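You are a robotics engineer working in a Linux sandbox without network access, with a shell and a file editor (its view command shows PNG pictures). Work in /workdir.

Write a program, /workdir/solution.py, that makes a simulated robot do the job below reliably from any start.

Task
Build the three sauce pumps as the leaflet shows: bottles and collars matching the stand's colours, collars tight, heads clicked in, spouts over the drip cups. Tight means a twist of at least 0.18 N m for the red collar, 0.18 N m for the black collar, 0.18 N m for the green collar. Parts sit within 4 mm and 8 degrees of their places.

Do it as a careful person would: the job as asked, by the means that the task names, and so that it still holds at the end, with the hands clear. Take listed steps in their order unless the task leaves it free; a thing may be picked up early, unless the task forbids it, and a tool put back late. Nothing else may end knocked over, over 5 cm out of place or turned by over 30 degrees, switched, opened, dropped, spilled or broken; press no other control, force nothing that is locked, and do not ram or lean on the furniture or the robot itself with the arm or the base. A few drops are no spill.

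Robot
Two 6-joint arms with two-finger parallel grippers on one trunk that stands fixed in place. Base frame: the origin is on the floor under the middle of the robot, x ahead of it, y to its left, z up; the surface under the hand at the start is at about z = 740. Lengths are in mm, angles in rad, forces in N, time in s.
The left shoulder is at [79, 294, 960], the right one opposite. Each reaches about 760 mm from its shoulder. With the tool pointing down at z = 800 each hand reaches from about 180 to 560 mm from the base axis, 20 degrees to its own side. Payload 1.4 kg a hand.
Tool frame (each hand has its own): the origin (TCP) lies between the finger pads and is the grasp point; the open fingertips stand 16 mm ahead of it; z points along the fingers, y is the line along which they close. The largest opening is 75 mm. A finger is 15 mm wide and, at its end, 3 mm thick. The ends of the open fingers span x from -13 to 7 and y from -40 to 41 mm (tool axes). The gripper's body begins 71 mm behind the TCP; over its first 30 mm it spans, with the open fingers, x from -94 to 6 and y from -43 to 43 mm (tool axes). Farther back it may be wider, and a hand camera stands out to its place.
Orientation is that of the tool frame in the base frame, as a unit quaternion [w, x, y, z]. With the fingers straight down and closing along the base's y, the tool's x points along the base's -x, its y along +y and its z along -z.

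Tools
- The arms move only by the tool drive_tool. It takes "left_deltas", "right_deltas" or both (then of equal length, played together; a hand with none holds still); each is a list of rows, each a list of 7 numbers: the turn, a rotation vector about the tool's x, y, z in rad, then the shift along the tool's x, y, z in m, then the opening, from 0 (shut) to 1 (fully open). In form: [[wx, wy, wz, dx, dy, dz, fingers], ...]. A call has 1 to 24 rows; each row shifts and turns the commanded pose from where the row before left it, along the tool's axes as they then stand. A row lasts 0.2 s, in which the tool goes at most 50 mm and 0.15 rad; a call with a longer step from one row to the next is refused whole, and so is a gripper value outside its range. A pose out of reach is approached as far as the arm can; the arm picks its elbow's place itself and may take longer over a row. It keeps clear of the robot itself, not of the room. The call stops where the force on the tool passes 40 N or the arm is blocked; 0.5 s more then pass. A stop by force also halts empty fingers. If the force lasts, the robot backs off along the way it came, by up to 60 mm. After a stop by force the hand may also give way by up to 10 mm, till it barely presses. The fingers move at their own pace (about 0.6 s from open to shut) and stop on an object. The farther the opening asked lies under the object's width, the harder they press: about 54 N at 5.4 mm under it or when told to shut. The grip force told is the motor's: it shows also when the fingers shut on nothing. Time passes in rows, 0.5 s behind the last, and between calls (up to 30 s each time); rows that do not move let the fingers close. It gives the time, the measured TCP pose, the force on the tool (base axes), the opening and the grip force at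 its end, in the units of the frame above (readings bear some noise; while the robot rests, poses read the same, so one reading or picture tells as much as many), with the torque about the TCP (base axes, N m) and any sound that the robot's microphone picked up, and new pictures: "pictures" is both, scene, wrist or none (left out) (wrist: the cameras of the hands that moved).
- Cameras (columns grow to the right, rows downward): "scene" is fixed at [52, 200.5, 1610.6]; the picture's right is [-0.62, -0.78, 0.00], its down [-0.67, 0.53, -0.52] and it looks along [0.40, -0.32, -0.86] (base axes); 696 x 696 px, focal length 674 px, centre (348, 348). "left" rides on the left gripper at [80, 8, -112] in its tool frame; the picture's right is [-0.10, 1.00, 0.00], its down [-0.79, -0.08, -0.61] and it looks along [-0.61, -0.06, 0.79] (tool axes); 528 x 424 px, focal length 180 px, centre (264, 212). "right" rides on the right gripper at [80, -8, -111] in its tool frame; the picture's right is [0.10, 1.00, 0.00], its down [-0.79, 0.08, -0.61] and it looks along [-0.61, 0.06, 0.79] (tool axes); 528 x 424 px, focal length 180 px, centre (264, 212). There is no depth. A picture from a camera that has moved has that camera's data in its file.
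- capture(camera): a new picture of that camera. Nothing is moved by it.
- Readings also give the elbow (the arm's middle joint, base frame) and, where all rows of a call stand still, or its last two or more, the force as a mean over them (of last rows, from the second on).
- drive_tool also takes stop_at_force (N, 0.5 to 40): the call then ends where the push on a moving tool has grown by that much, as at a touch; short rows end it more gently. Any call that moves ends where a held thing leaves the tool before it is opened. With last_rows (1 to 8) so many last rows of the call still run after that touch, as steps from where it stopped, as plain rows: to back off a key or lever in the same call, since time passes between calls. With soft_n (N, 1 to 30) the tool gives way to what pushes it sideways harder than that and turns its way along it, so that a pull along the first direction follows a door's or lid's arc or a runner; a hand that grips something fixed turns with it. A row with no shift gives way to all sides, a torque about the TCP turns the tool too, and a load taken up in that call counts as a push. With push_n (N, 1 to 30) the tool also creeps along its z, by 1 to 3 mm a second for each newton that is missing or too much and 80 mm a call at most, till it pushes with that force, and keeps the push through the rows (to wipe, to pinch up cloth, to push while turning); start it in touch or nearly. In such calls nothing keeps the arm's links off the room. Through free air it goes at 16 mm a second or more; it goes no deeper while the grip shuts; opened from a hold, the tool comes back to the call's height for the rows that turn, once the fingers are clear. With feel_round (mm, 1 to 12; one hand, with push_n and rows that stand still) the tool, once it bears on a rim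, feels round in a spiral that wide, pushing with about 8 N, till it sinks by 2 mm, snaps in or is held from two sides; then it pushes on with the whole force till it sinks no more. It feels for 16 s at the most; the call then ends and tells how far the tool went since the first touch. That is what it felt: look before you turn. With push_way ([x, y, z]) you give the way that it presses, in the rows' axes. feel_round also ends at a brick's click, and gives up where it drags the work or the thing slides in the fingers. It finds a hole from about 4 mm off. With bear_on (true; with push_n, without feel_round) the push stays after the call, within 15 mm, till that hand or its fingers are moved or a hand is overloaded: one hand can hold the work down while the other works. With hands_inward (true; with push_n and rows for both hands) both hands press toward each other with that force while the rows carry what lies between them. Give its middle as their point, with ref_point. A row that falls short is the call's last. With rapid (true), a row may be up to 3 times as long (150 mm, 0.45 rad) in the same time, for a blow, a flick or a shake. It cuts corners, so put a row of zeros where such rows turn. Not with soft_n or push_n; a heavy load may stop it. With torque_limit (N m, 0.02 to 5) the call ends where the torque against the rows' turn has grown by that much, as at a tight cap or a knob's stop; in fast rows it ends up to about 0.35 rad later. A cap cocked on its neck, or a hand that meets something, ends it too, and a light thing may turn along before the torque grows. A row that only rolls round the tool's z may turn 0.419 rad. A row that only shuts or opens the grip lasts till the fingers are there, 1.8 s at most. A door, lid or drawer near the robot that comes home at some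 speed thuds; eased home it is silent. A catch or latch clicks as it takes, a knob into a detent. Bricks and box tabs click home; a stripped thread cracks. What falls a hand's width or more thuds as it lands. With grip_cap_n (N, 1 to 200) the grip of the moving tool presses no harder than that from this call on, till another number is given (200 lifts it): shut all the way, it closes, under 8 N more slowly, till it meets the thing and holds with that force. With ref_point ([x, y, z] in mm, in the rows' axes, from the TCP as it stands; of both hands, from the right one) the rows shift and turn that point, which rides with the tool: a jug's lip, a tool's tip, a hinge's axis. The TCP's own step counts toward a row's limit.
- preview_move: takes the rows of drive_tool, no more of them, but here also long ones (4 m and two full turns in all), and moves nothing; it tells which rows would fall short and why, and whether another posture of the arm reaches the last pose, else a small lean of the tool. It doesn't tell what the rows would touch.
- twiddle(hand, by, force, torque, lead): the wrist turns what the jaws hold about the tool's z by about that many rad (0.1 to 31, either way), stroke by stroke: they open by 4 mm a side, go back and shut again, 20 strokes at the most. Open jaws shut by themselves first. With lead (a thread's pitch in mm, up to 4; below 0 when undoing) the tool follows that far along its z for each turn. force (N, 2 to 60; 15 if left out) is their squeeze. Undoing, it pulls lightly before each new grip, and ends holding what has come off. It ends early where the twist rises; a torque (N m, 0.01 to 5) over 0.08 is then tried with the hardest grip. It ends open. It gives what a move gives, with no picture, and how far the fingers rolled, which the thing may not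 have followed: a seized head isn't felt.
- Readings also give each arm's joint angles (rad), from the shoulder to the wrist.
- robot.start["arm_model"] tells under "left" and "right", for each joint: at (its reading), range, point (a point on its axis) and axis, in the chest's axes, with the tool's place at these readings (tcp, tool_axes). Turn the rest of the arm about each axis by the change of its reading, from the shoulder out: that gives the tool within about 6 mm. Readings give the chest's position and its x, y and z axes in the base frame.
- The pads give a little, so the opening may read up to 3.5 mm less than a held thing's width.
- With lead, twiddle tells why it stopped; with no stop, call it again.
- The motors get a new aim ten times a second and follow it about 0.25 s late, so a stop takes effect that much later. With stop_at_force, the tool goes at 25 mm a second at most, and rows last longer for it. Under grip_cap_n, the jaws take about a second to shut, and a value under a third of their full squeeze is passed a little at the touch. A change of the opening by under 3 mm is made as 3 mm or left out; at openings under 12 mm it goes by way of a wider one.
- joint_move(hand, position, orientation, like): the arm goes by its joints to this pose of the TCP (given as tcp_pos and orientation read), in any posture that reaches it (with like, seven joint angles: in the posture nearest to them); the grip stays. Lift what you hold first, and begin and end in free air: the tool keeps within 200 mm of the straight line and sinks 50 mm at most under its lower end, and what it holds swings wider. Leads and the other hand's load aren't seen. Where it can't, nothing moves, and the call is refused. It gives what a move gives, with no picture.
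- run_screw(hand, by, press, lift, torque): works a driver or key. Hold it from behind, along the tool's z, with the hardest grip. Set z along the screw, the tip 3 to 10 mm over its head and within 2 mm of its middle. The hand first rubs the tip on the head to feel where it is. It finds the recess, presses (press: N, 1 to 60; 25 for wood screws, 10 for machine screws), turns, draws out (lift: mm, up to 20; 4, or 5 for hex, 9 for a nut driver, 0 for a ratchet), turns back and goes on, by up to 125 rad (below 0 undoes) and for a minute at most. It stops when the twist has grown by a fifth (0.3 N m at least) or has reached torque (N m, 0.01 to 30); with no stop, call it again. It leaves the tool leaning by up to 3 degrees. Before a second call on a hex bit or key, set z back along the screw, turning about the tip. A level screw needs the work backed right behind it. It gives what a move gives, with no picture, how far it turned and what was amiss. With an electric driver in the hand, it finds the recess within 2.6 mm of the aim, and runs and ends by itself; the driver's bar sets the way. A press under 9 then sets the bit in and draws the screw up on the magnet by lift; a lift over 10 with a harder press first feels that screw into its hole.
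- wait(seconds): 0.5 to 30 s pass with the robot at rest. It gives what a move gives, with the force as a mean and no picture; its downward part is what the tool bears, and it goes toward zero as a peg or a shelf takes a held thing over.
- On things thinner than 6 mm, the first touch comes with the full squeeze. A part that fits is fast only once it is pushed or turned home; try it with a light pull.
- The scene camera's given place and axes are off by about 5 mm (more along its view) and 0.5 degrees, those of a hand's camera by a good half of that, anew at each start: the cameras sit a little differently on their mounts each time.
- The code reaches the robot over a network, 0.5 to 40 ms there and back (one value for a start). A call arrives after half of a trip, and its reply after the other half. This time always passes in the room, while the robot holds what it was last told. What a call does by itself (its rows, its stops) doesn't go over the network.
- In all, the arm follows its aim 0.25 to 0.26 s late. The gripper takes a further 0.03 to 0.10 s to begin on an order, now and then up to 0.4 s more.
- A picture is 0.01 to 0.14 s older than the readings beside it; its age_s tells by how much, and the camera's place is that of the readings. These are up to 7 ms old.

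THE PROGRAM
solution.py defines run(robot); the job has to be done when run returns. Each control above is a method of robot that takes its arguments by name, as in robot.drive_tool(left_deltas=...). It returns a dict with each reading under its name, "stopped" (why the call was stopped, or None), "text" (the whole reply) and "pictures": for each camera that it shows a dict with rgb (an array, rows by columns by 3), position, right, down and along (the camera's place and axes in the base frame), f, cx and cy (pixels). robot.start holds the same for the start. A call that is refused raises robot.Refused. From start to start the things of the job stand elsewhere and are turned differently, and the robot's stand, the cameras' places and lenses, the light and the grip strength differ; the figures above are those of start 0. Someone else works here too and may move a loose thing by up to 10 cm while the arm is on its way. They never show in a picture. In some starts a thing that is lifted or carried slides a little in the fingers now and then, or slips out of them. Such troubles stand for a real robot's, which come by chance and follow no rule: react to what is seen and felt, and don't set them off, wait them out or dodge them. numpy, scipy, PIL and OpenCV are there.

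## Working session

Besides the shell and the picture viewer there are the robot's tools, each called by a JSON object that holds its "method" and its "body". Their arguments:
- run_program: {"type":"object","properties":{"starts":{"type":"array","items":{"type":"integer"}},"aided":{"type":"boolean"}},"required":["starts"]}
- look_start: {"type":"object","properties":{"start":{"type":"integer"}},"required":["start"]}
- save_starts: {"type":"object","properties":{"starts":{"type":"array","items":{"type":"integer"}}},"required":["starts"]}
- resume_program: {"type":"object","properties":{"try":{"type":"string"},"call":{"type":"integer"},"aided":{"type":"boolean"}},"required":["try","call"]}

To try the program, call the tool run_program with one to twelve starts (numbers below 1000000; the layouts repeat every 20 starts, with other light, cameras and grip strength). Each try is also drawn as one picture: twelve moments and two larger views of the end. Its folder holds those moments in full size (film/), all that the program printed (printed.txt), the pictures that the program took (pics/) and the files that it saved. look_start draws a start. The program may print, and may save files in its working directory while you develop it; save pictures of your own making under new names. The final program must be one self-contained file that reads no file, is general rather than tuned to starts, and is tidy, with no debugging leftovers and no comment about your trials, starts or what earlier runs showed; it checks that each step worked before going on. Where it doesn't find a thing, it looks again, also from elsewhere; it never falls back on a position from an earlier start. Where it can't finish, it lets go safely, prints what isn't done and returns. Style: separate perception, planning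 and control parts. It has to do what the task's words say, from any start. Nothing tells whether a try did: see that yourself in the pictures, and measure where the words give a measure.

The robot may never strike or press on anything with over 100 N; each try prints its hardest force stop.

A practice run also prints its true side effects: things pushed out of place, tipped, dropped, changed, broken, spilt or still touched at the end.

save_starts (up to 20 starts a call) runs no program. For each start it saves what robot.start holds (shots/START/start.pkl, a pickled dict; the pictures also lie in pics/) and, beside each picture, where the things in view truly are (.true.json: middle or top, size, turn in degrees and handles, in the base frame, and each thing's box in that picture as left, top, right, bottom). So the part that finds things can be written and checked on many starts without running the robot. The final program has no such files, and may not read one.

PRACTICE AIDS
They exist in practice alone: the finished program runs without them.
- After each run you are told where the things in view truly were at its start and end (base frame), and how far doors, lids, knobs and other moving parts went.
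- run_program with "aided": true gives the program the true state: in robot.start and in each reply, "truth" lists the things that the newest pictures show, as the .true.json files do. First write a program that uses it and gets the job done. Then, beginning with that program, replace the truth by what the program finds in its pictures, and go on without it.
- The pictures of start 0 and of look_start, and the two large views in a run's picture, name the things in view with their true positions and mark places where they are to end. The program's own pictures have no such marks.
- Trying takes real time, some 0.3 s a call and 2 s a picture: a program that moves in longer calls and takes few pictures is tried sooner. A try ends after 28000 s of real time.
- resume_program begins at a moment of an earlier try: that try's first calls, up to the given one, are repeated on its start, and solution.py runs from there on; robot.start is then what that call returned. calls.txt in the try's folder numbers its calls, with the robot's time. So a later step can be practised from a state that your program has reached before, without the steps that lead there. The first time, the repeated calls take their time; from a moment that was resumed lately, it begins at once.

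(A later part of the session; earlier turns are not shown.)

```bash
cd /workdir; cat src/e_world.py src/f_track.py
```

```text
from d_vision import *
from dbg import P, D6, snap, tell_truth, describe, checkpoint  #dbg

# ======================================================================================================================
# Perception: what is known of the room, and where the hands' cameras are in it
# ======================================================================================================================


class World:
    """unseen holds room that is shunned till it has been looked at, and doubted the places where a part was not."""

    def __init__(self, base_pose):
        self.base_pose = base_pose
        self.arms = [ArmState(name, base_pose) for name in ("left", "right")]
        self.parts, self.obstacles, self.unseen, self.doubted = [], [], [], []
        self.scene_pose = None
        self.rejected = []  #dbg

    def bodies(self, without=()):
        """All that rests in the room."""
        held = [arm.held for arm in self.arms]
        return FIXTURE + self.obstacles + [p for p in self.parts if p not in held and p not in without]

    def all_but(self, part):
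        """Everything else that may hide a part, held things too."""
        return FIXTURE + self.obstacles + [p for p in self.parts if p is not part]

    def other(self, arm):
        return self.arms[1 - self.arms.index(arm)]

    def missing(self):
        return list((Counter(KIT) - Counter(part.kind for part in self.parts)).elements())

    def loose(self):
        return [body for body in self.bodies() if isinstance(body, Part) and body.station is None]

    def seated(self, name, colour):
        return next((part for part in self.parts if part.kind.name == name and part.station == colour), None)

    def stack(self, name, colour):
        """The parts of a pump that guide the named one, the foremost first."""
        return [self.seated(guide, colour) for guide in FITTINGS[name].guides]

    def spot(self, name, colour, level):
        """The point at a level on the axis along which the named part goes in."""
        for guide in self.stack(name, colour)[:1]:
            return apply(guide.pose, on_axis(level - guide.pose[2, 3]))
        return np.array([RING_X if name == CUP.name else POCKET_X, STATION_Y[colour], level])

    def forget(self, part):
        self.parts.remove(part)
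        self.doubted.append(part.middle)


def fit_mount(arm, pictures, openings):
    """Finds where the hand's camera sits from the outlines of the fingers."""
    views = [View(picture, arm.mount) for picture in pictures]

    def measure(pose, about):
        pairs = []
        for view, opening in zip(views, openings):
            view.pose, bodies = pose, GRIPPER.bodies(np.eye(4), opening)[:3]
            edges = Edges(view, bodies[:2], bodies)
            pairs.append((edges, -edges.jacobian(about)))
        return pairs

    return fit_pose(arm.mount, np.zeros(3), spread(0.1 * DEG, 1.5), measure, (5, 3, 2, 1, 0.7))


def hand_view(world, arm, picture, unsure=()):
    """A hand camera's picture with its true pose, found from what rests in it; the arm's calibration learns from it."""
    tool_in_camera = inverse(arm.mount)
    guess, pivot = arm.tool @ arm.mount, tool_in_camera[:3, 3]
    view = View(picture, guess, GRIPPER.bodies(tool_in_camera, arm.opening)[:3], world.other(arm).bodies())
    scene, doubt = world.bodies(), arm.model.doubt(arm.q)
    if arm.held:
        scene = scene + [Body(arm.held.shape, arm.tool @ arm.in_hand)]
    blur = view.focal * (np.sqrt(doubt.diagonal()[:3].max()) + np.sqrt(doubt.diagonal()[3:].max()) / 300)
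    marks = FIXTURE if len(Edges(view, FIXTURE, scene)) > 350 else world.bodies(unsure)
    fit = fit_camera(view, marks, scene, doubt, (2.5, 1.2, 0.7), pivot) if blur < 3.5 else Fit(guess, None)
    if fit.support < 0.45:
        first, view.pose = fit, guess
        search_camera(view, 4 * doubt, pivot)
        fit = max(first, fit_camera(view, marks, scene, doubt, (6, 3, 1.5, 1, 0.7), pivot), key=lambda f: f.support)
    view.located = fit.support > 0.33 and fit.count > 25
    view.pose, view.fit = fit.pose if view.located else guess, fit
    if view.located:
        arm.saw_tool_at(view.pose @ tool_in_camera, fit.information / 4 + np.linalg.inv(spread(0.1, 100)))
    return view


def scene_view(world, picture):
    view = View(picture, world.base_pose @ picture_pose(picture) if world.scene_pose is None else world.scene_pose)
    view.others = [body for arm in world.arms for body in arm.bodies()]
    return view


def locate_scene_camera(world, view):
    world.scene_pose = fit_camera(view, FIXTURE, world.bodies(), spread(0.03, 15), (8, 4, 2, 1, 0.7)).pose


def follow_board(world, view):
    """The board is loose. If the fixed camera shows it pushed, all that does not ride on it gets its new place."""
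    others = [body for body in world.all_but(None) if body not in FIXTURE]

    def fit(turn, way, widths):
        covariance = np.diag(np.square([1e-5, 1e-5, turn, way, way, 1e-3]))
        return fit_body([view], FIXTURE[0], others, covariance, widths, along=FIXTURE[1:])

    still, pushed = fit(1e-5, 1e-3, (1,)), fit(0.05, 20, (14, 7, 3, 1.5, 1))
    if pushed.support < max(0.3, still.support + 0.08):
        return
    back = inverse(pushed.pose)
    P('BOARD MOVED', pose_step(np.eye(4), pushed.pose) * D6, still.support, pushed.support)  #dbg
    view.pose = world.scene_pose = back @ world.scene_pose
    for body in world.obstacles + [part for part in world.loose() if ground(part.middle) < 0]:
        body.pose = back @ body.pose
    for arm in world.arms:
        arm.model.move_frame(back)
        arm.seen_miss = np.zeros(6)
from f_detect import *

# ======================================================================================================================
# Perception: keeping track of the parts that are known
# ======================================================================================================================

FINE, COARSE = (2.5, 1.2, 0.7, 0.6), (6, 3, 1.5, 1, 0.7)


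def farthest_shift(part, pose):
    """How far a part's surface would have to go for it to take this pose; a turn that does not show is left out."""
    if not part.kind.turns:
        pose = frame(rot_between(part.pose[:3, 2], pose[:3, 2]) @ part.pose[:3, :3], pose[:3, 3])
    return norm(apply(pose, part.kind.corners) - apply(part.pose, part.kind.corners)).max()


def refit_resting(world, part, views, turn=2 * DEG, way=1.5, may_flip=False):
    """Corrects the pose of a part that lies loose, if the views bear it out."""
    scene = world.all_but(part)
    fit = fit_part(views, part, scene, turn, way, (3, 1.5, 1, 0.7))
    if may_flip and part.kind.name in ("bottle", "drip cup", "collar"):
        rival = fit_part(views, Part(part.kind, flipped(part.kind, part.pose)), scene, turn, 2 * way, COARSE)
        P('  flip', fit.support, rival.support)  #dbg
        upright_bias = 0.05 * np.sign(np.round(part.pose[2, 2]))
        fit = rival if rival.support > fit.support + 0.02 + upright_bias else fit
    P('  refit', part.kind, pose_step(part.pose @ shift(part.shape.centre), fit.pose @ shift(part.shape.centre)) * D6, fit.count, fit.support)  #dbg
    if fit.good:
        part.pose = fit.pose
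    snap(views[0], [part], world.bodies(), 'refit', part.middle)  #dbg
    return fit


def refit_seated(world, part, views, way, along=()):
    """Corrects the place of a part that stands plumb, and of those that go along with it.

    way is the doubt about it: one number, or one along the first view's line of sight and one across it.
    """
    sight, deep = axes_from(EZ, part.middle - views[0].eye), np.broadcast_to(way, 2)
    turn = 0.1 if part.kind is HEAD and not along else 0.03
    covariance = block_diag(np.diag(np.square([0.001, 0.001, turn])), sight * np.square([deep[1], deep[0], 0.4]) @ sight.T)
    fit = fit_body(views, part, [body for body in world.all_but(part) if body not in along], covariance, FINE, along=along)
    P('  seated' if not along else '  track', part.kind, apply(fit.pose, part.shape.centre) - part.middle, fit.count, fit.support)  #dbg
    if fit.usable:
        moved = upright(apply(fit.pose, part.shape.centre) * (1, 1, 0) + part.pose[2, 3] * EZ, heading(fit.pose[:3, 0]))
        motion = moved @ inverse(part.pose)
        for body in (part, *along):
            body.pose = motion @ body.pose
    return fit


def steer_by(world, arm, view, stack, point):
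    """Corrects the hand's pose, across the line of sight to a point, by where a pump's parts show in its view."""
    sight = axes_from(point - view.eye, EZ)
    covariance = block_diag((0.25 * DEG) ** 2 * np.eye(3), sight * np.square([1.5, 1.5, 0.1]) @ sight.T)
    fit = fit_body([view], stack[0], [body for body in world.all_but(stack[0]) if body not in stack], covariance, FINE,
                   apply(inverse(stack[0].pose), point), stack[1:])
    P('  steer', apply(fit.pose @ inverse(stack[0].pose), point) - point, fit.count, fit.support)  #dbg
    if fit.usable:
        back = stack[0].pose @ inverse(fit.pose)
        view.pose = back @ view.pose
        arm.saw_tool_at(back @ arm.tool)


def fit_held(world, arm, view, swing, slide, widths):
    """The held part's pose, if it may have swung between the pads and slid across the line of sight."""
    part, tool = arm.held, arm.tool[:3, :3]
    sight = axes_from(apply(part.pose, arm.site) - view.eye, tool[:, 1])
    covariance = block_diag(tool * np.square([0.7 * DEG, swing, 0.7 * DEG]) @ tool.T,
                            sight * np.square([slide, 0.5, 0.05]) @ sight.T)
    return fit_body([view], part, world.all_but(part), covariance, widths, arm.site)


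def set_held(arm, pose):
    P('  in hand', arm.held.kind, pose_step(arm.in_hand @ shift(arm.site), inverse(arm.tool) @ pose @ shift(arm.site)) * D6)  #dbg
    arm.held.pose, arm.in_hand = pose, inverse(arm.tool) @ pose


def refit_held(world, arm, view):
    fit = fit_held(world, arm, view, 0.7 * DEG, 1.2, FINE)
    if fit.good:
        set_held(arm, fit.pose)


def notice_slip(world, arm, view):
    """Corrects the held part's pose in the hand only if another one fits clearly better; tells whether it did.

    A picture hardly shows a slip along the line of sight, so that share is inferred: things slip downward.
    """
    part = arm.held
    firm = fit_held(world, arm, view, 0.3 * DEG, 0.4, FINE[1:])
    slipped = max((fit_held(world, arm, view, *doubt) for doubt in (
        (3 * DEG, 2, FINE), (8 * DEG, 5, COARSE), (20 * DEG, 8, (12, *COARSE)))), key=lambda fit: fit.support)
    moved = farthest_shift(part, slipped.pose)
    P('  slip?', firm.count, firm.support, slipped.count, slipped.support, moved)  #dbg
    slid = slipped.good and slipped.support > firm.support + 0.07 and moved > 1
    if slid:
        site, closing = apply(part.pose, arm.site), arm.tool[:3, 1]
        sight, down = unit(site - view.eye), closing * closing[2] - EZ
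        shown = down - sight * (sight @ down)
        fall = max(0, (apply(slipped.pose, arm.site) - site) @ shown / (shown @ shown + 0.05))
        set_held(arm, shift(fall * (sight @ down) * sight) @ slipped.pose)
        refit_held(world, arm, view)
    snap(view, [part], world.all_but(None), 'slipped' if slid else 'held', part.middle)  #dbg
    return slid


def check_loose_parts(world, views, low, high):
    """Corrects the loose parts between two corners, and strikes out those that the views show to be gone."""
    for part in world.loose():
        near = best_views(views, part, 5) if (part.middle > low).all() and (part.middle < high).all() else []
        if near:
            fit = refit_resting(world, part, near, 4 * DEG, 2.5)
            if fit.count > 60 and fit.support < 0.3:
                world.parts.remove(part)
                P('  struck out', part.kind, part.middle)  #dbg


def seat_of(world, part, colour):
    """The pose, nearest in its heading, at which a part sits in a pump."""
    name = part.kind.name
    level = {"collar": TIGHT_LEVEL, "head": CLICKED_LEVEL}[name] if part.fast else FITTINGS[name].seat
    return upright(world.spot(name, colour, level), heading(part.pose[:3, 0]))


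def spout_miss(head):
    """The angle by which a head has to turn for its spout to be over the cup."""
    return wrap(SPOUT_HEADING - heading(head.pose[:3, 0]))


def sits_right(world, part, views):
    """Whether the views bear out that a part sits in its pump; its pose and those of the parts under it follow them."""
    stack, part.pose = world.stack(part.kind.name, part.station), seat_of(world, part, part.station)
    if part.kind is HEAD:
        refit_seated(world, part, views, 1.0)
        part.pose = seat_of(world, part, part.station)
    if stack:
        refit_seated(world, part, views, 1.5, stack)
    seat = seat_of(world, part, part.station)
    seated = refit_seated(world, part, views, 0.5 if stack else 2.0)
    free = fit_body(views, part, world.all_but(part), spread(10 * DEG, 5), COARSE)
    P('  sits?', part.kind, part.pose[:3, 3] - seat[:3, 3], np.degrees(heading(part.pose[:3, 0])), seated.count, seated.support, 'free', free.support, pose_step(part.pose, free.pose) * D6, tell_truth(part))  #dbg
    snap(views[0], [part], world.bodies(), 'sits', part.middle)  #dbg
    if free.good and free.support > seated.support + 0.15 and farthest_shift(part, free.pose) > 2.5:
        part.pose = free.pose
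        return False
    return seated.support > 0.2 and np.abs(part.pose[:2, 3] - seat[:2, 3]).max() < 3.5


def recognise_seated(world):
    """Gives a station to each part that was taken for loose but sits in an empty place of a pump."""
    for name, colour in itertools.product(FITTINGS, STATION_Y):
        for part in world.loose():
            if part.kind.name == name and part.kind.colour in ("", colour) and all(world.stack(name, colour)):
                if part.kind is SPRING and part.pose[2, 2] < 0:
                    part.pose = flipped(SPRING, part.pose)
                if not world.seated(name, colour) and farthest_shift(part, seat_of(world, part, colour)) < 3.5:
                    part.station = colour
```

```bash
cd /workdir; cat src/g_paths.py src/i_plans.py
```

```text
from f_track import *

# ======================================================================================================================
# Planning: clearances, paths and places to look from
# ======================================================================================================================


def clearances(points, bodies, reach):
    """The distance from each point to the table or the nearest body, cut off at reach."""
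    flat = points.reshape(-1, 3)
    out = np.minimum(flat[:, 2] - TABLE_Z, reach)
    low, high = flat.min(0) - reach, flat.max(0) + reach
    for body in bodies:
        corners = apply(body.pose, body.shape.corners)
        a, b = corners.min(0), corners.max(0)
        if (a < high).all() and (b > low).all():
            near = np.flatnonzero(flat[:, 2] < b[2] + reach)
            near = near[((flat[near, :2] > a[:2] - reach) & (flat[near, :2] < b[:2] + reach)).all(-1)]
            if len(near):
                out[near] = np.minimum(out[near], body.distance(flat[near], reach))
    return out.reshape(points.shape[:-1])


def ridges_of(bodies):
    """The ridges that stand clear of the board."""
    ridges = np.vstack([np.c_[apply(b.pose, b.shape.ridges[:, :3]), b.shape.ridges[:, 3]] for b in bodies])
    return ridges[ridges[:, 2] > PLATE_Z + 4]


def ridge_clearances(tools, openings, ridges, reach, bulk=0.0):
    """The distance from the hand at each pose to the nearest ridge, which could slip between the points on its skin."""
    middles, out = apply(tools, np.array([0, 0, -80.0])), np.full(len(tools), float(reach))
    centre = middles.mean(0)
    ridges = ridges[norm(ridges[:, :3] - centre) < norm(middles - centre).max() + 145 + reach]
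    local = apply(inverse(tools), ridges[:, :3])
    pose, ridge = np.nonzero((np.abs(local[..., 1]) < 70 + reach) & (np.abs(local[..., 0]) < 112 + reach)
                             & (local[..., 2] < FINGERTIP + 6 + reach))
    distance = GRIPPER.distance(local[pose, ridge], np.broadcast_to(openings, len(tools))[pose], reach + 5, bulk)
    np.minimum.at(out, pose, distance - ridges[ridge, 3])
    return out


def tool_pose(position, azimuth, pitch, roll=0.0):
    """Fingers down, then tipped outward by pitch toward the azimuth and rolled about themselves."""
    return frame(rot_about(EZ, azimuth) @ rot_about(EY, np.pi - np.asarray(pitch)) @ rot_about(EZ, roll), position)


def link_clearances(arm, q, bodies, reach):
    joints = arm.model.links(q)
    spots = [(1, 2, t, LINK_RADII[1]) for t in (0.3, 0.55, 0.8)] + [(2, 3, 0, 42), (2, 3, 1, 35), (3, 4, 1, 42)]
    centres = np.stack([joints[:, a] + t * (joints[:, b] - joints[:, a]) for a, b, t, _ in spots], 1)
    return (clearances(centres, bodies, reach + LINK_RADII[1]) - [spot[3] for spot in spots]).min(1)


class Space:
    """The room as one arm, with what it holds, has to keep clear of it."""

    def __init__(self, world, arm, without=()):
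        self.arm = arm
        self.bodies = world.bodies(without) + world.unseen + world.other(arm).bodies()
        self.ridges = ridges_of(world.bodies(without))
        self.points = GRIPPER.points(arm.opening)
        if arm.held:
            self.points = np.vstack([self.points, apply(arm.in_hand, arm.held.skin)])

    def clearance(self, q, reach):
        arm, tools = self.arm, self.arm.model.tool(q)
        return np.min([clearances(apply(tools, self.points), self.bodies, reach).min(1),
                       ridge_clearances(tools, arm.opening, self.ridges, reach),
                       link_clearances(arm, q, self.bodies, reach), 3 * arm.chain.body_room(arm.chain.forward(q))], 0)


def joint_way(a, b):
    """About how far the hand's outer parts travel between two postures."""
    return norm((b - a) * (480, 420, 380, 230, 170, 110))


def ways_out(arm, tool):
    """Directions in which the hand may get clear from a pose."""
    back, home = -tool[:3, 2], unit((arm.root - tool[:3, 3]) * (1, 1, 0))
    return unit([EZ, back, EZ + back, EZ + home, 0.3 * EZ + home, EZ + np.cross(EZ, home), EZ - np.cross(EZ, home)])


def plan_path(space, goal):
    """Postures from the arm's present one to the goal, with free straight ways between them; None without any."""
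    arm, ends = space.arm, np.array([space.arm.q, goal])
    folded = np.concatenate([ends + (0, a, b, c, 0, 0) for a, b, c in (
        (-0.12, 0, 0), (-0.3, 0, 0.15), (-0.6, 0.3, 0.2), (-0.9, 0.6, 0.2), (-0.2, -0.3, 0.3))])
    for margin, slope, count in ((18, 0.12, 2), (14, 0.06, 7), (7, 0.02, 7)):
        moved, room = arm.model.solve(np.array([shift(length * way) @ tool for tool in arm.model.tool(ends)
                                                for way in ways_out(arm, tool)[:count] for length in (30, 70, 130)]))
        between = np.vstack([moved[room > 0.02], np.clip(folded, JOINT_LOW + 0.08, JOINT_HIGH - 0.08)])
        path = shortest_path(space, ends, between, margin, slope)
        if path is not None:
            return path
    return None


def shortest_path(space, ends, between, margin, slope):
    """Near its ends a path has to gain clearance only at the slope, till it has the margin."""
    end_room = space.clearance(ends, margin)

    def clear(q):
        needed = np.minimum(margin, (end_room - 1.5 + slope * joint_way(q[:, None], ends)).min(1))
        return space.clearance(q, margin) >= needed - 1e-6

    def free(a, b):
        q = np.linspace(a, b, int(joint_way(a, b) / 14) + 3)
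        return all(clear(part).all() for part in (q[1::4], q))

    nodes = np.vstack([ends, between[clear(between)]])
    cost, checked = joint_way(nodes[:, None], nodes) + 40, {}
    while True:
        distance, previous = dijkstra(cost, indices=0, return_predecessors=True)
        if not np.isfinite(distance[1]):
            return None
        route = [1]
        while route[0] != 0:
            route.insert(0, previous[route[0]])
        for a, b in zip(route, route[1:]):
            if (a, b) not in checked:
                checked[a, b] = free(nodes[a], nodes[b])
            if not checked[a, b]:
                cost[a, b] = cost[b, a] = 0
                break
        else:
            return nodes[route]


def plan_retreat(space):
    """A short way up or back that keeps the hand clearest of all, from wherever it has stopped."""
    arm, shares, options = space.arm, np.linspace(0, 1, 7)[:, None], []
    for length, way in itertools.product((70, 35), ways_out(arm, arm.tool)[:4]):
        q, room = arm.model.solve(shift(shares * length * way) @ arm.model.tool(arm.q))
        if room.min() > min(room[0], 0.02) - 0.01:
            clearance = space.clearance(q, 12)
            options.append((clearance[1:].min() + clearance.mean() + length / 35, q))
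    return max(options, key=lambda option: option[0], default=(0, np.array([arm.q, arm.q])))[1]


def sight_quality(view, points, poses, mask):
    """From 0 to 1: how well a camera at each of the poses would show each point; mask is where its own hand stands."""
    pixels, depth = view.project(points, poses)
    column, row = np.moveaxis(np.clip(pixels, 0, view.size - 1).astype(int), -1, 0)
    off_axis = norm(pixels - view.centre) / view.focal
    return view.inside(pixels, depth, 14) * ~mask[row, column] / (1 + (depth * (1 + 0.25 * off_axis) / 300) ** 3)


def plan_look(world, arm, sample_view, points, earlier, heights, random):
    """Postures, the best first, from which the hand's camera shows these points well and from new sides.

    earlier lists the eye and the quality at each point of the views that there are already.
    """
    count, space = 1500, Space(world, arm)
    low, high = points.min(0)[:2] - (230, 170), points.max(0)[:2] + (40, 170)
    position = np.c_[random.uniform(low, high, (count, 2)), random.uniform(*heights, count)]
    azimuth = heading(position - arm.root) + random.uniform(-0.8, 0.8, count)
    tools = tool_pose(position, azimuth, random.uniform(-0.3, 0.9, count), random.uniform(-2.2, 2.2, count))
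    q, room = arm.model.solve(tools)
    usable = (room > 0.1) & (norm((position - arm.root)[:, :2]) > 260)
    q, cameras = q[usable], tools[usable] @ arm.mount
    if not len(q):
        return
    quality = sight_quality(sample_view, points, cameras, sample_view.covered(sample_view.own_hand, 8))
    directions = unit(cameras[:, None, :3, 3] - points)
    worth = quality / (1 + sum(seen for _, seen in earlier) ** 2 / 4)
    for eye, seen in earlier:
        worth = worth * (1 - np.minimum(1, 1.5 * seen) * np.exp(12 * (np.sum(directions * unit(eye - points), -1) - 1)))
    effort = 1 + joint_way(q, arm.q) / 2500
    best = np.argsort(-worth.sum(1) / effort)[:60]
    best = best[space.clearance(q[best], 30) >= 25][:20]
    gain = np.array([worth[k] @ in_sight(space.bodies, cameras[k, :3, 3], points) for k in best])
    for k in np.argsort(-gain / effort[best]):
        yield q[best[k]], gain[k]


def in_sight(bodies, eye, points, depth=25.0):
    """Whether nothing stands between the eye and each point, the last bit of the way aside."""
    return first_hits(bodies, eye, points - eye)[0] > 1 - depth / norm(points - eye)
from h_grasps import *

# ======================================================================================================================
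# Planning: where parts go in the pumps, and the strokes that turn them there
# ======================================================================================================================


def spout_headings(world, head, colour):
    """Headings from which the spout can be swung over its cup without meeting another pump."""
    others = [part for part in world.parts if part.station not in (None, colour)]
    headings = [SPOUT_HEADING]
    for way in (1, -1):
        for angle in SPOUT_HEADING + way * np.arange(1, 14) * 10 * DEG:
            pose = upright(world.spot("head", colour, FITTINGS["head"].seat), angle)
            if clearances(apply(pose, head.skin), others, 10).min() < 8:
                break
            headings.append(angle)
    return np.array(headings)


def berths_in_pump(world, part, colour):
    name = part.kind.name
    fitting = FITTINGS[name]
    headings = spout_headings(world, part, colour) if part.kind is HEAD else [SPOUT_HEADING]
    return [Berth(upright(world.spot(name, colour, fitting.seat + drop), angle),
                  lift=max(fitting.mouth + 12 - fitting.seat - drop, 25), guided=True,
                  cost=2.4 * (drop - fitting.drops[0]) / (fitting.drops[-1] + 1) + 0.4 * abs(angle - SPOUT_HEADING))
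            for drop in fitting.drops for angle in headings]


def plumb(pose, point):
    """The pose stood upright about a point in its own frame."""
    return turned(pose, rot_between(pose[:3, 2], EZ), apply(pose, point))


def tool_over(arm, tip, target):
    """The tool's pose at which the held part stands plumb with its tip at the target."""
    pose = plumb(arm.held.pose, tip)
    if arm.held.kind.turns == 4:
        pose = turned(pose, rot(-wrap(heading(pose[:3, 0]), np.pi / 2) * EZ), apply(pose, tip))
    return shift(target - apply(pose, tip)) @ pose @ inverse(arm.in_hand)


def plan_sighting(world, arm, sample_view, stack, mouth):
    """A pose beside the mouth from which the hand's camera sees the most of it past the held part; None without any."""
    tools = np.array([tool_over(arm, np.zeros(3), point) for point in circle_points(mouth + 12 * EZ, EZ, 28, 8)[0]])
    q, room = arm.model.solve(tools)
    free = (room > 0.02) & (Space(world, arm).clearance(q, 8) > 5)

    def shown(tool):
        view = copy.copy(sample_view)
        view.pose = tool @ arm.mount
        return len(Edges(view, stack[:1], stack + [Body(arm.held.shape, tool @ arm.in_hand)]))

    return max(tools[free], key=shown, default=None)


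class Hunch:
    """Where a mouth may truly lie from where it seems to be. It is least sure along the line of sight."""

    STEP = 0.2

    def __init__(self, sight, play):
        self.sight, self.play = unit(sight), play
        self.along, aside = np.mgrid[-30:31, -30:31] * self.STEP
        self.offsets = np.stack([aside, self.along, 0 * aside], -1) @ axes_from(EZ, sight).T
        self.odds = (1 + ((self.along / 1.3) ** 2 + (aside / 0.5) ** 2) / 3) ** -2.5

    def best(self):
        chance = ndimage.gaussian_filter(self.odds, np.hypot(0.4, self.play / 2) / self.STEP, mode="constant")
        return self.offsets.reshape(-1, 3)[chance.argmax()]

    def rule_out(self, offset):
        """Takes in that the tip has met the rim at this offset from the mouth."""
        self.odds *= 0.1 + 0.9 * ramp(norm((self.offsets - offset)[..., :2]), self.play - 0.3, self.play + 0.5)

    def feel_depth(self, offset):
        """Takes in the height at which the tip seems to be while it lies on the rim."""
        along = offset[2] * norm(self.sight[:2]) / min(self.sight[2], -0.1)
        P('  depth says', along)  #dbg
        self.odds *= (1 + ((self.along - along) * self.sight[2] / 0.55) ** 2 / 3) ** -1.5


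@dataclass
class Stroke:
    """A grip about a seated part's axis, given for an axis through the origin, and the angle that it can swing by."""
    arm: ArmState
    grip: np.ndarray
    hand_way: np.ndarray
    opening: float
    angle: float


def plan_stroke(world, part, centre, width, wanted):
    """The grip at the centre that turns a part best by the wanted angle about the vertical; None without any."""
    step, opening, options = 5 * DEG, width + 2 * FINGER_ROOM, []
    bodies = world.bodies([part])
    ridges = ridges_of(bodies)
    for arm, tilt, depth in itertools.product(world.arms, np.arange(0, 71, 10) * DEG, (6, 10)):
        azimuths = heading(centre - arm.root) + np.copysign(step, wanted) * np.arange(-26, 27)
        grips = tool_pose(np.zeros(3), azimuths, tilt) @ shift((-PAD_X, 0, -depth))
        tools = shift(centre) @ grips
        cost, q = posture_cost(arm, tools)
        usable = np.flatnonzero(cost < NO_WAY)
        if not len(usable):
            continue
        room = hand_clearances(tools[usable], opening, bodies, ridges)
        cost[usable] += crowding(room - 1) + crowding(link_clearances(arm, q[usable], bodies, 15) - 6)
        for first in np.flatnonzero(cost < NO_WAY):
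            worst = np.maximum.accumulate(cost[first:first + 1 + int(min(abs(wanted), 2.6) / step + 0.99)])
            angles = np.minimum(step * np.arange(len(worst)), abs(wanted))
            total = worst + 0.5 * np.maximum((abs(wanted) + 0.01) / (angles + 0.01), 1 + 2 * (angles < abs(wanted)))
            options.append((total.min() + 0.5 * tilt + 0.03 * depth, arm, grips[first], angles[total.argmin()]))
    for cost, arm, grip, angle in sorted(options, key=lambda option: option[0]):
        if cost >= NO_WAY:
            break
        for way in 50 * unit([EZ - grip[:3, 2], EZ, -grip[:3, 2]]):
            tools = shift(centre + np.linspace(0, 1, 7)[:, None] * way) @ grip
            shut = part.distance(hand_points(tools[:1], width + 2)[0], 3).min()
            room = hand_clearances(tools, opening, bodies + [part], ridges_of(bodies + [part])).min()
            if shut > 0 and room > 1.6 and posture_cost(arm, tools)[0].max() < NO_WAY:
                return Stroke(arm, grip, way, opening, np.copysign(angle, wanted))
    return None
```

```bash
cd /workdir; cat src/h_grasps.py
```

```text
from g_paths import *

# ======================================================================================================================
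# Planning: how a part is taken, and by way of which resting places it gets to its goal
# ======================================================================================================================

PAD_X, FINGER_ROOM, WAYS_IN = -1.0, 6.0, np.array([40.0, 52, 65, 80, 95])
REGRASP_COST, NO_WAY = 4.0, 1e3


@dataclass
class Grips:
    """A table of grips: the tool's pose in the part's frame, the width between the pads, and what speaks against it."""
    tools: np.ndarray
    widths: np.ndarray
    costs: np.ndarray
    sites: np.ndarray


def grip_sites(kind):
    """Places to pinch: the point, the closing directions, the width there and a cost."""
    def around(axis, count, span):
        return list(rot_about(axis, np.arange(count) * span / count) @ (EY if axis is not EY else EX))

    if kind.name == "drip cup":
        return [(on_axis(CUP_HEIGHT - 1), [EY], 2 * CUP_RADIUS, 0)]
    if kind.name == "bottle":
        return [(on_axis(z), [EY], 2 * BOTTLE_HALF, cost) for z, cost in ((68, 0), (54, 0.2), (36, 0.4))] + [
            (on_axis(BOTTLE_HEIGHT - 7), around(EZ, 6, np.pi / 2), 2 * NECK_RADIUS, 0.8)]
    if kind.name == "tube":
        return [(on_axis(z), [EY], 2 * TUBE_RADIUS, cost) for z, cost in ((106, 0), (111, 0.1), (115, 0.5), (80, 0.3))
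                ] + [(on_axis(z), [EY], 8, cost) for z, cost in ((48, 1.0), (30, 1.5), (12, 2.0))]
    if kind.name == "collar":
        return [(on_axis(z), [EY], 2 * COLLAR_RADIUS, cost) for z, cost in ((9, 0), (12, 0.6))]
    if kind.name == "spring":
        return [(on_axis(z), [EY], 2 * SPRING_RADIUS, cost) for z, cost in ((28, 0), (22, 0.1), (32, 0.5))]
    knob, spout = on_axis((STEM_HEIGHT + HEAD_HEIGHT) / 2), SPOUT_BEND - SPOUT_ROOT
    return ([(knob + z * EZ, around(EZ, 24, 2 * np.pi), 2 * KNOB_RADIUS, cost) for z, cost in ((1, 0), (-5, 0.6))] +
            [(knob + 10.5 * way, [EZ, -EZ], HEAD_HEIGHT - STEM_HEIGHT, 1.2) for way in (EY, -EY, -EX)] +
            [(SPOUT_ROOT + t * spout, around(unit(spout), 16, 2 * np.pi), 2 * SPOUT_RADIUS, cost)
             for t, cost in ((0.37, 0.6), (0.62, 1.4))] +
            [(on_axis(16), around(EZ, 12, 2 * np.pi), 2 * STEM_RADIUS, 1.0)])


def make_grips(kind):
    rows = []
    for site, closings, width, cost in grip_sites(kind):
        for closing, (depth, extra) in itertools.product(closings, ((3, 0), (7, 0.1), (10.5, 0.4), (12.5, 1.2))):
            start = -EZ if abs(closing[2]) < 0.9 else EY
            axes = rot_about(closing, np.arange(24 if kind.turns == 1 else 36) * (15 if kind.turns == 1 else 10) * DEG)
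            axes = axes @ axes_from(start - closing * (start @ closing), closing)
            tools = frame(axes, site - axes @ (PAD_X, 0, depth))
            hand = apply(tools, np.vstack([GRIPPER.points(width + 0.5), GRIPPER.finger_points(width + 5)]))
            free = kind.shape.distance(hand.reshape(-1, 3), 1).reshape(hand.shape[:2]).min(1) > -0.3
            rows += [(tool, width, cost + extra, site) for tool in tools[free]]
    return Grips(*map(np.array, zip(*rows)))


GRIP_TABLES = {}


def grips_of(kind):
    if kind.name not in GRIP_TABLES:
        GRIP_TABLES[kind.name] = make_grips(kind)
    return GRIP_TABLES[kind.name]


def symmetries(kind):
    """The motions in a part's own frame that leave it looking the same."""
    count = kind.turns or 30
    turns = upright(np.zeros(3), np.arange(count) * 2 * np.pi / count)
    flip = frame(rot(np.pi * EX), on_axis(SPRING_HEIGHT))
    return np.concatenate([turns, turns @ flip]) if kind is SPRING else turns


@dataclass(eq=False)
class Berth:
    """A pose at which a part lies or may be let go; the straight way down to it is lift long.

    Where something guides the part, this way is the only one. An open berth is a free place on the board.
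    """
    pose: np.ndarray
    lift: float = 25.0
    cost: float = 0.0
    guided: bool = False
    open: bool = False


@dataclass
class Hold:
    """One way to take a part from a berth or to leave it there."""
    arm: ArmState
    berth: Berth
    tool: np.ndarray
    part_pose: np.ndarray
    width: float
    site: np.ndarray
    hand_way: np.ndarray = None
    part_way: np.ndarray = None
    opening: float = 0.0


def posture_cost(arm, tools):
    q, room = arm.model.solve(tools)
    return np.where(room > 0.03, 1.5 * (1 - ramp(room, 0.03, 0.3)) ** 2, NO_WAY), q


def crowding(clearance):
    return np.where(clearance > 0.6, 1.5 * (1 - ramp(clearance, 0.6, 5)) ** 2, NO_WAY)


class Table:
    """What each grip costs one arm at one berth, for each of the part's symmetries."""

    def __init__(self, router, arm, berth, grips):
        self.router, self.arm, self.berth, self.grips = router, arm, berth, grips
        self.part_poses = berth.pose @ router.symmetries
        self.costs = np.full((len(grips.tools), len(self.part_poses)), NO_WAY)
        grip, turn = np.nonzero(router.above_ground(berth, grips, self.part_poses))
        tools = self.part_poses[turn] @ grips.tools[grip]
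        if len(tools):
            here, _ = posture_cost(arm, tools)
            above, _ = posture_cost(arm, shift(berth.lift * EZ) @ tools)
            slant = 1 + tools[:, 2, 2]
            self.costs[grip, turn] = here + 0.5 * above + berth.cost + 1.2 * slant + 0.8 * np.maximum(-tools[:, 2, 0], 0)
            for failed in router.failed:
                unlike = norm(pose_step(failed, tools) / np.repeat([0.35, 15], 3))
                self.costs[grip, turn] += 2.5 * np.exp(-unlike ** 2)
        self.checked, self.holds = np.zeros(self.costs.shape, bool), {}

    def best(self):
        return self.costs.min(1)

    def hold(self, grip):
        turn = self.costs[grip].argmin()
        return self.holds.get((grip, turn))

    def examine(self, grip, rank):
        """Brings the room into the cost of this grip and of its rivals; rank is each grip's cost elsewhere."""
        turn = self.costs[grip].argmin()
        if self.checked[grip, turn]:
            pose = self.part_poses[turn]
            hold = Hold(self.arm, self.berth, pose @ self.grips.tools[grip], pose, self.grips.widths[grip],
                        apply(pose, self.grips.sites[grip]))
            self.costs[grip, turn] += self.router.find_ways(hold)
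            self.holds[grip, turn] = hold
            return
        total = np.where(self.checked, np.inf, self.costs + rank[:, None])
        total[grip, turn] = -1
        batch = np.argsort(total, axis=None)[:150]
        grips, turns = np.unravel_index(batch[total.ravel()[batch] < NO_WAY], total.shape)
        tools = self.part_poses[turns] @ self.grips.tools[grips]
        self.costs[grips, turns] += crowding(self.router.hand_clearance(tools, self.grips.widths[grips] + 5))
        self.checked[grips, turns] = True


def hand_points(tools, openings):
    """Points on the hand at tool poses, each with its own opening."""
    side = np.zeros((len(GRIPPER.points(0)), 3))
    side[:2 * len(GRIPPER.finger_skin), 1] = np.repeat([0.5, -0.5], len(GRIPPER.finger_skin))
    local = GRIPPER.points(0) + np.reshape(openings, (-1, 1, 1)) * side
    return local @ np.swapaxes(tools[:, :3, :3], 1, 2) + tools[:, None, :3, 3]


def hand_clearances(tools, openings, bodies, ridges, bulk=3.0):
    """The room about the hand at tool poses. Its body, which lies farther from the tool's point, needs bulk more."""
    points = hand_points(tools, openings)
    thicker = np.where(np.arange(points.shape[1]) < 2 * len(GRIPPER.finger_skin), 0, bulk)
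    room = (clearances(points, bodies, 9) - thicker).min(1)
    free = room > 0
    if free.any():
        openings = np.broadcast_to(openings, len(tools))[free]
        room[free] = np.minimum(room[free], ridge_clearances(tools[free], openings, ridges, 9, bulk - 1) - 1)
    return room


class Router:
    """Plans the grips and resting places by which one part gets to one of its goals.

    It shuns the tool poses that have failed. It plans as if the parts that it is ignoring were gone, and as if the
    foreseen bodies were there.
    """

    def __init__(self, world, part, goals, random, failed=(), ignoring=(), foreseen=()):
        self.world, self.part, self.kind, self.goals, self.random = world, part, part.kind, goals, random
        self.failed = failed
        self.grips, self.symmetries = grips_of(part.kind), symmetries(part.kind)
        self.bodies = world.bodies([part, *ignoring]) + list(foreseen)
        self.ridges = ridges_of(self.bodies)
        self.loose = [b for b in self.bodies if isinstance(b, Part) and b.station is None]
        self.firm = [b for b in self.bodies if b not in self.loose]
        self.tables, self.ground_cache, self.stops = {}, {}, []

    def above_ground(self, berth, grips, part_poses):
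        """Which grips keep the hand's outermost points above the part's own lowest level."""
        floor = 0.0 if berth.open else TABLE_Z
        key = (id(grips), *np.round(berth.pose[2, :3], 3), round(berth.pose[2, 3] - floor, 1))
        if key not in self.ground_cache:
            up = np.einsum("sj,gjk->gsk", part_poses[:, 2], grips.tools)
            lowest = (up[..., :3] @ GRIPPER.extremes.T).min(-1) + up[..., 3]
            tips = up[..., 3] + up[..., 2] * FINGERTIP - np.abs(up[..., 1]) * (grips.widths[:, None] / 2 + 5)
            self.ground_cache[key] = np.minimum(lowest, tips) > floor + 0.5
        return self.ground_cache[key]

    def hand_clearance(self, tools, openings):
        return hand_clearances(tools, openings, self.bodies, self.ridges)

    def find_ways(self, hold):
        """Fills in how the open hand and the held part come and go; gives what that adds to the cost."""
        back, own = -hold.tool[:3, 2], Body(self.kind.shape, hold.part_pose)
        steps = np.array([0, 0.1, 0.25, 0.45, 0.7, 1])[:, None]

        def along(way, shares):
            tools = shift(shares * way) @ hold.tool
            posture, q = posture_cost(hold.arm, tools)
            return tools, posture.max() + crowding(link_clearances(hold.arm, q[[0, -1]], self.bodies, 15).min() - 6)

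        def far_enough(direction):
            ways = WAYS_IN[:, None] * direction
            tools = np.repeat(shift(ways) @ hold.tool, 3, 0)
            room = own.distance(hand_points(tools, np.tile((0, 25, 50), len(ways))).reshape(-1, 3), 12)
            return ways[np.argmax(np.r_[room.reshape(len(ways), -1).min(1)[:-1] > 10, True])]

        options = []
        for way, room in itertools.product(map(far_enough, unit([back, back + EZ, EZ])), (FINGER_ROOM, 3)):
            opening = min(hold.width + 2 * room, MAX_OPENING)
            tools, cost = along(way, steps)
            if cost < NO_WAY:
                cost += 0.5 * crowding(self.hand_clearance(tools, opening).min()) + 0.1 * (FINGER_ROOM - room)
                cost += crowding(own.distance(hand_points(tools, opening).reshape(-1, 3), 9).min() + 1.5)
                options.append((cost, way, opening))
        hand_cost, hold.hand_way, hold.opening = min(options, key=lambda option: option[0], default=(NO_WAY, None, 0))
        if hand_cost >= NO_WAY:
            return NO_WAY
        options, skin = [], apply(hold.part_pose, self.kind.skin)
        for extra, way in self.part_ways(hold):
            shares = np.linspace(0, 1, int(norm(way) / 7) + 2)[:, None]
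            tools, cost = along(way, shares)
            if cost < NO_WAY and self.hand_clearance(tools, hold.width).min() > 0.3:
                if not hold.berth.guided:
                    swept = skin + (shares * way)[:, None]
                    firm, loose = (clearances(swept, bodies, 8).min(1) for bodies in (self.firm, self.loose))
                    cost += NO_WAY * (firm.min() < min(firm[0], 0) - 1.5 or firm[-1] < 4)
                    cost += 0.4 * np.clip(min(loose[0], 0) - 1 - loose.min(), 0, 6)
                options.append((cost + extra, way))
                if cost < 0.5:
                    break
        part_cost, hold.part_way = min(options, key=lambda option: option[0], default=(NO_WAY, None))
        return 0.3 * (hand_cost + part_cost) if part_cost < NO_WAY else NO_WAY

    def part_ways(self, hold):
        yield 0, hold.berth.lift * EZ
        if not hold.berth.guided and not hold.berth.open:
            sideways = circle_points(np.zeros(3), EZ, 1, 10)[0]
            yield 1, 45 * unit(EZ - hold.tool[:3, 2])
            for length, rise in ((45, 30), (70, 22), (110, 22)):
                for way in sideways[np.argsort(sideways[:, 0])]:
                    yield 1.5 + length / 50, length * way + rise * EZ

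    def table(self, arm, berth, grips):
        if (arm, berth, id(grips)) not in self.tables:
            self.tables[arm, berth, id(grips)] = Table(self, arm, berth, grips)
        return self.tables[arm, berth, id(grips)]

    def free_places(self, count, farthest=125):
        """Berths on the board at which the part may be put down."""
        rests = [up for up in self.kind.rests if up[2] > -0.9 or self.kind.turns == 1]
        rests = [up for up in rests if up[2] < 0.9 or self.kind.name not in ("tube", "head")]
        rests = [up for up in rests if up[2] > 0.9 or self.kind.name not in ("collar", "spring")]
        if self.kind.name == "bottle" and self.part.pose[2, 2] > 0.7:
            rests = rests[:1]
        spots = np.c_[self.random.uniform((-135, -335), (farthest, 335), (1500, 2)), np.zeros(1500)]
        spots = spots[ground(spots) == 0]
        turns = rot_about(EZ, self.random.uniform(0, 2 * np.pi, len(spots))) @ np.array(
            [rot_between(up, EZ) if up[2] > -0.9 else rot(np.pi * EX) for up in rests])[np.arange(len(spots)) % len(rests)]
        poses = frame(turns, spots - turns @ self.kind.shape.centre)
        corners = apply(poses, self.kind.corners)
        poses = shift(-corners[..., 2].min(1)[:, None] * EZ) @ poses
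        poses = poses[(np.abs(corners[..., :2]) < BOARD_HALF - 8).all((1, 2))]
        outline = apply(poses, self.kind.skin[::4])
        room = np.minimum.reduce([body.distance(outline.reshape(-1, 3), 40) for body in self.bodies[1:]])
        room = room.reshape(len(poses), -1).min(1)
        return [Berth(poses[k], cost=0.02 * (40 - room[k]) + 1.5 * (poses[k][2, 2] < -0.9), open=True)
                for k in np.argsort(-room * self.random.uniform(0.6, 1, len(room)))[:count] if room[k] > 8]

    def _cheapest(self, grips, arms, first):
        """The cheapest chain of (table, grip, each grip's cost elsewhere) as far as the tables know, and its cost."""
        def lowest(entries):
            costs = np.array([cost for cost, _ in entries])
            return costs.min(0), [entries[k][1] for k in costs.argmin(0)]

        def onward(arm, table_of, stop_costs):
            entries = [(table_of(goal).best(), (goal, None)) for goal in self.goals]
            entries += [(table_of(stop).best() + cost, (stop, rest)) for stop, (cost, rest) in stop_costs.items()]
            return lowest(entries)

        def leaving(berth, ahead):
            options = []
            for arm, (cost, links) in ahead.items():
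                rank = cost + self.grips.costs
                total = self.table(arm, berth, self.grips).best() + rank
                options.append((total.min(), arm, total.argmin(), rank, links[total.argmin()]))
            return min(options, key=lambda option: option[0])

        def chain(berth, option):
            _, arm, grip, rank, link = option
            taken = self.table(arm, berth, self.grips)
            return [(taken, grip, rank)] + arrival(arm, self.grips, grip, link, taken.best() + self.grips.costs)

        def arrival(arm, table, grip, link, rank):
            berth, rest = link
            return [(self.table(arm, berth, table), grip, rank)] + (chain(berth, rest) if rest else [])

        stop_costs, earlier = {}, {}
        for _ in range(3 if self.stops else 1 if first else 0):
            ahead = {arm: onward(arm, lambda b: self.table(arm, b, self.grips), stop_costs) for arm in self.world.arms}
            earlier, stop_costs = stop_costs, {}
            for stop in self.stops:
                option = leaving(stop, ahead)
                stop_costs[stop] = (option[0] + REGRASP_COST, option)
        if first:
            option = leaving(first, {arm: ahead[arm] for arm in arms})
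            return option[0], chain(first, option)
        cost, links = onward(arms[0], lambda b: self.table(arms[0], b, grips), earlier)
        return cost[0], arrival(arms[0], grips, 0, links[0], np.zeros(1))

    def _search(self, grips, arms, first, limit):
        for _ in range(limit):
            cost, chain = self._cheapest(grips, arms, first)
            if cost >= NO_WAY:
                break
            open_links = [link for link in chain if link[0].hold(link[1]) is None]
            if not open_links:
                return cost, [table.hold(grip) for table, grip, _ in chain]
            for table, grip, rank in open_links:
                before = table.costs[grip].min()
                table.examine(grip, rank)
                if table.costs[grip].min() > before + 1:
                    break
        return NO_WAY, []

    def _plan(self, grips, arms, first):
        best = self._search(grips, arms, first, 150)
        if best[0] > REGRASP_COST + 3 and not self.goals[0].open:
            if best[0] >= NO_WAY or not self.stops:
                self.stops += self.free_places(60)
            best = min(best, self._search(grips, arms, first, 400), key=lambda result: result[0])
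        return best

    def aim_at_free_places(self, away_from=None):
        """Takes for its goals the free places on the near half of the board, those near a point aside."""
        self.goals = [place for place in self.free_places(90, 20)
                      if away_from is None or norm(place.pose[:3, 3] - away_from) > 130][:50]
        return self

    def cost_of_taking(self):
        """What it costs to lift the part from where it lies, wherever it is to go."""
        berth = berth_of(self.part)
        self.goals = [berth]
        return self._search(self.grips, self.world.arms, berth, 150)[0] / 2

    def plan_taking(self):
        """The cost and the holds, taking and leaving by turns, from where the part lies."""
        return self._plan(self.grips, self.world.arms, berth_of(self.part))

    def plan_leaving(self, arm):
        """The same for a part that the arm holds already. If the fingers are in the way, it is let go from higher up."""
        held = Grips(inverse(arm.in_hand)[None], np.array([arm.opening + 1]), np.zeros(1), arm.site[None])
        cost, holds = self._plan(held, [arm], None)
        if holds:
            return cost, holds
        places = self.goals if self.goals[0].open else self.stops
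        places += [replace(place, pose=shift(6 * EZ) @ place.pose, cost=place.cost + 3) for place in places[:50]]
        return self._search(held, [arm], None, 400)


def berth_of(part):
    """Where a part lies, and how far it has to go straight up to be free."""
    axis = apply(part.pose, np.outer(np.linspace(0, part.shape.corners[:, 2].max(), 12), EZ))
    holder = {TUBE: (RACK_X, RACK_TOP), SPRING: (PEG_X, PEG_TOP), HEAD: (SOCKET_X, SOCKET_TOP)}.get(part.kind)
    if holder and abs(part.pose[2, 2]) > 0.85:
        x, top = holder
        if any(((norm(axis[:, :2] - (x, y)) < 8) & (np.abs(axis[:, 2] - top) < 8)).any() for y in HOLDER_YS):
            return Berth(part.pose, top + 14 - axis[:, 2].min(), guided=True)
    if any(norm(part.middle[:2] - (POCKET_X, y)) < 30 for y in STATION_Y.values()):
        lowest = apply(part.pose, part.kind.corners)[:, 2].min()
        return Berth(part.pose, max(FITTINGS[part.kind.name].mouth + 14 - lowest, 25), guided=True)
    return Berth(part.pose, 45.0)
```

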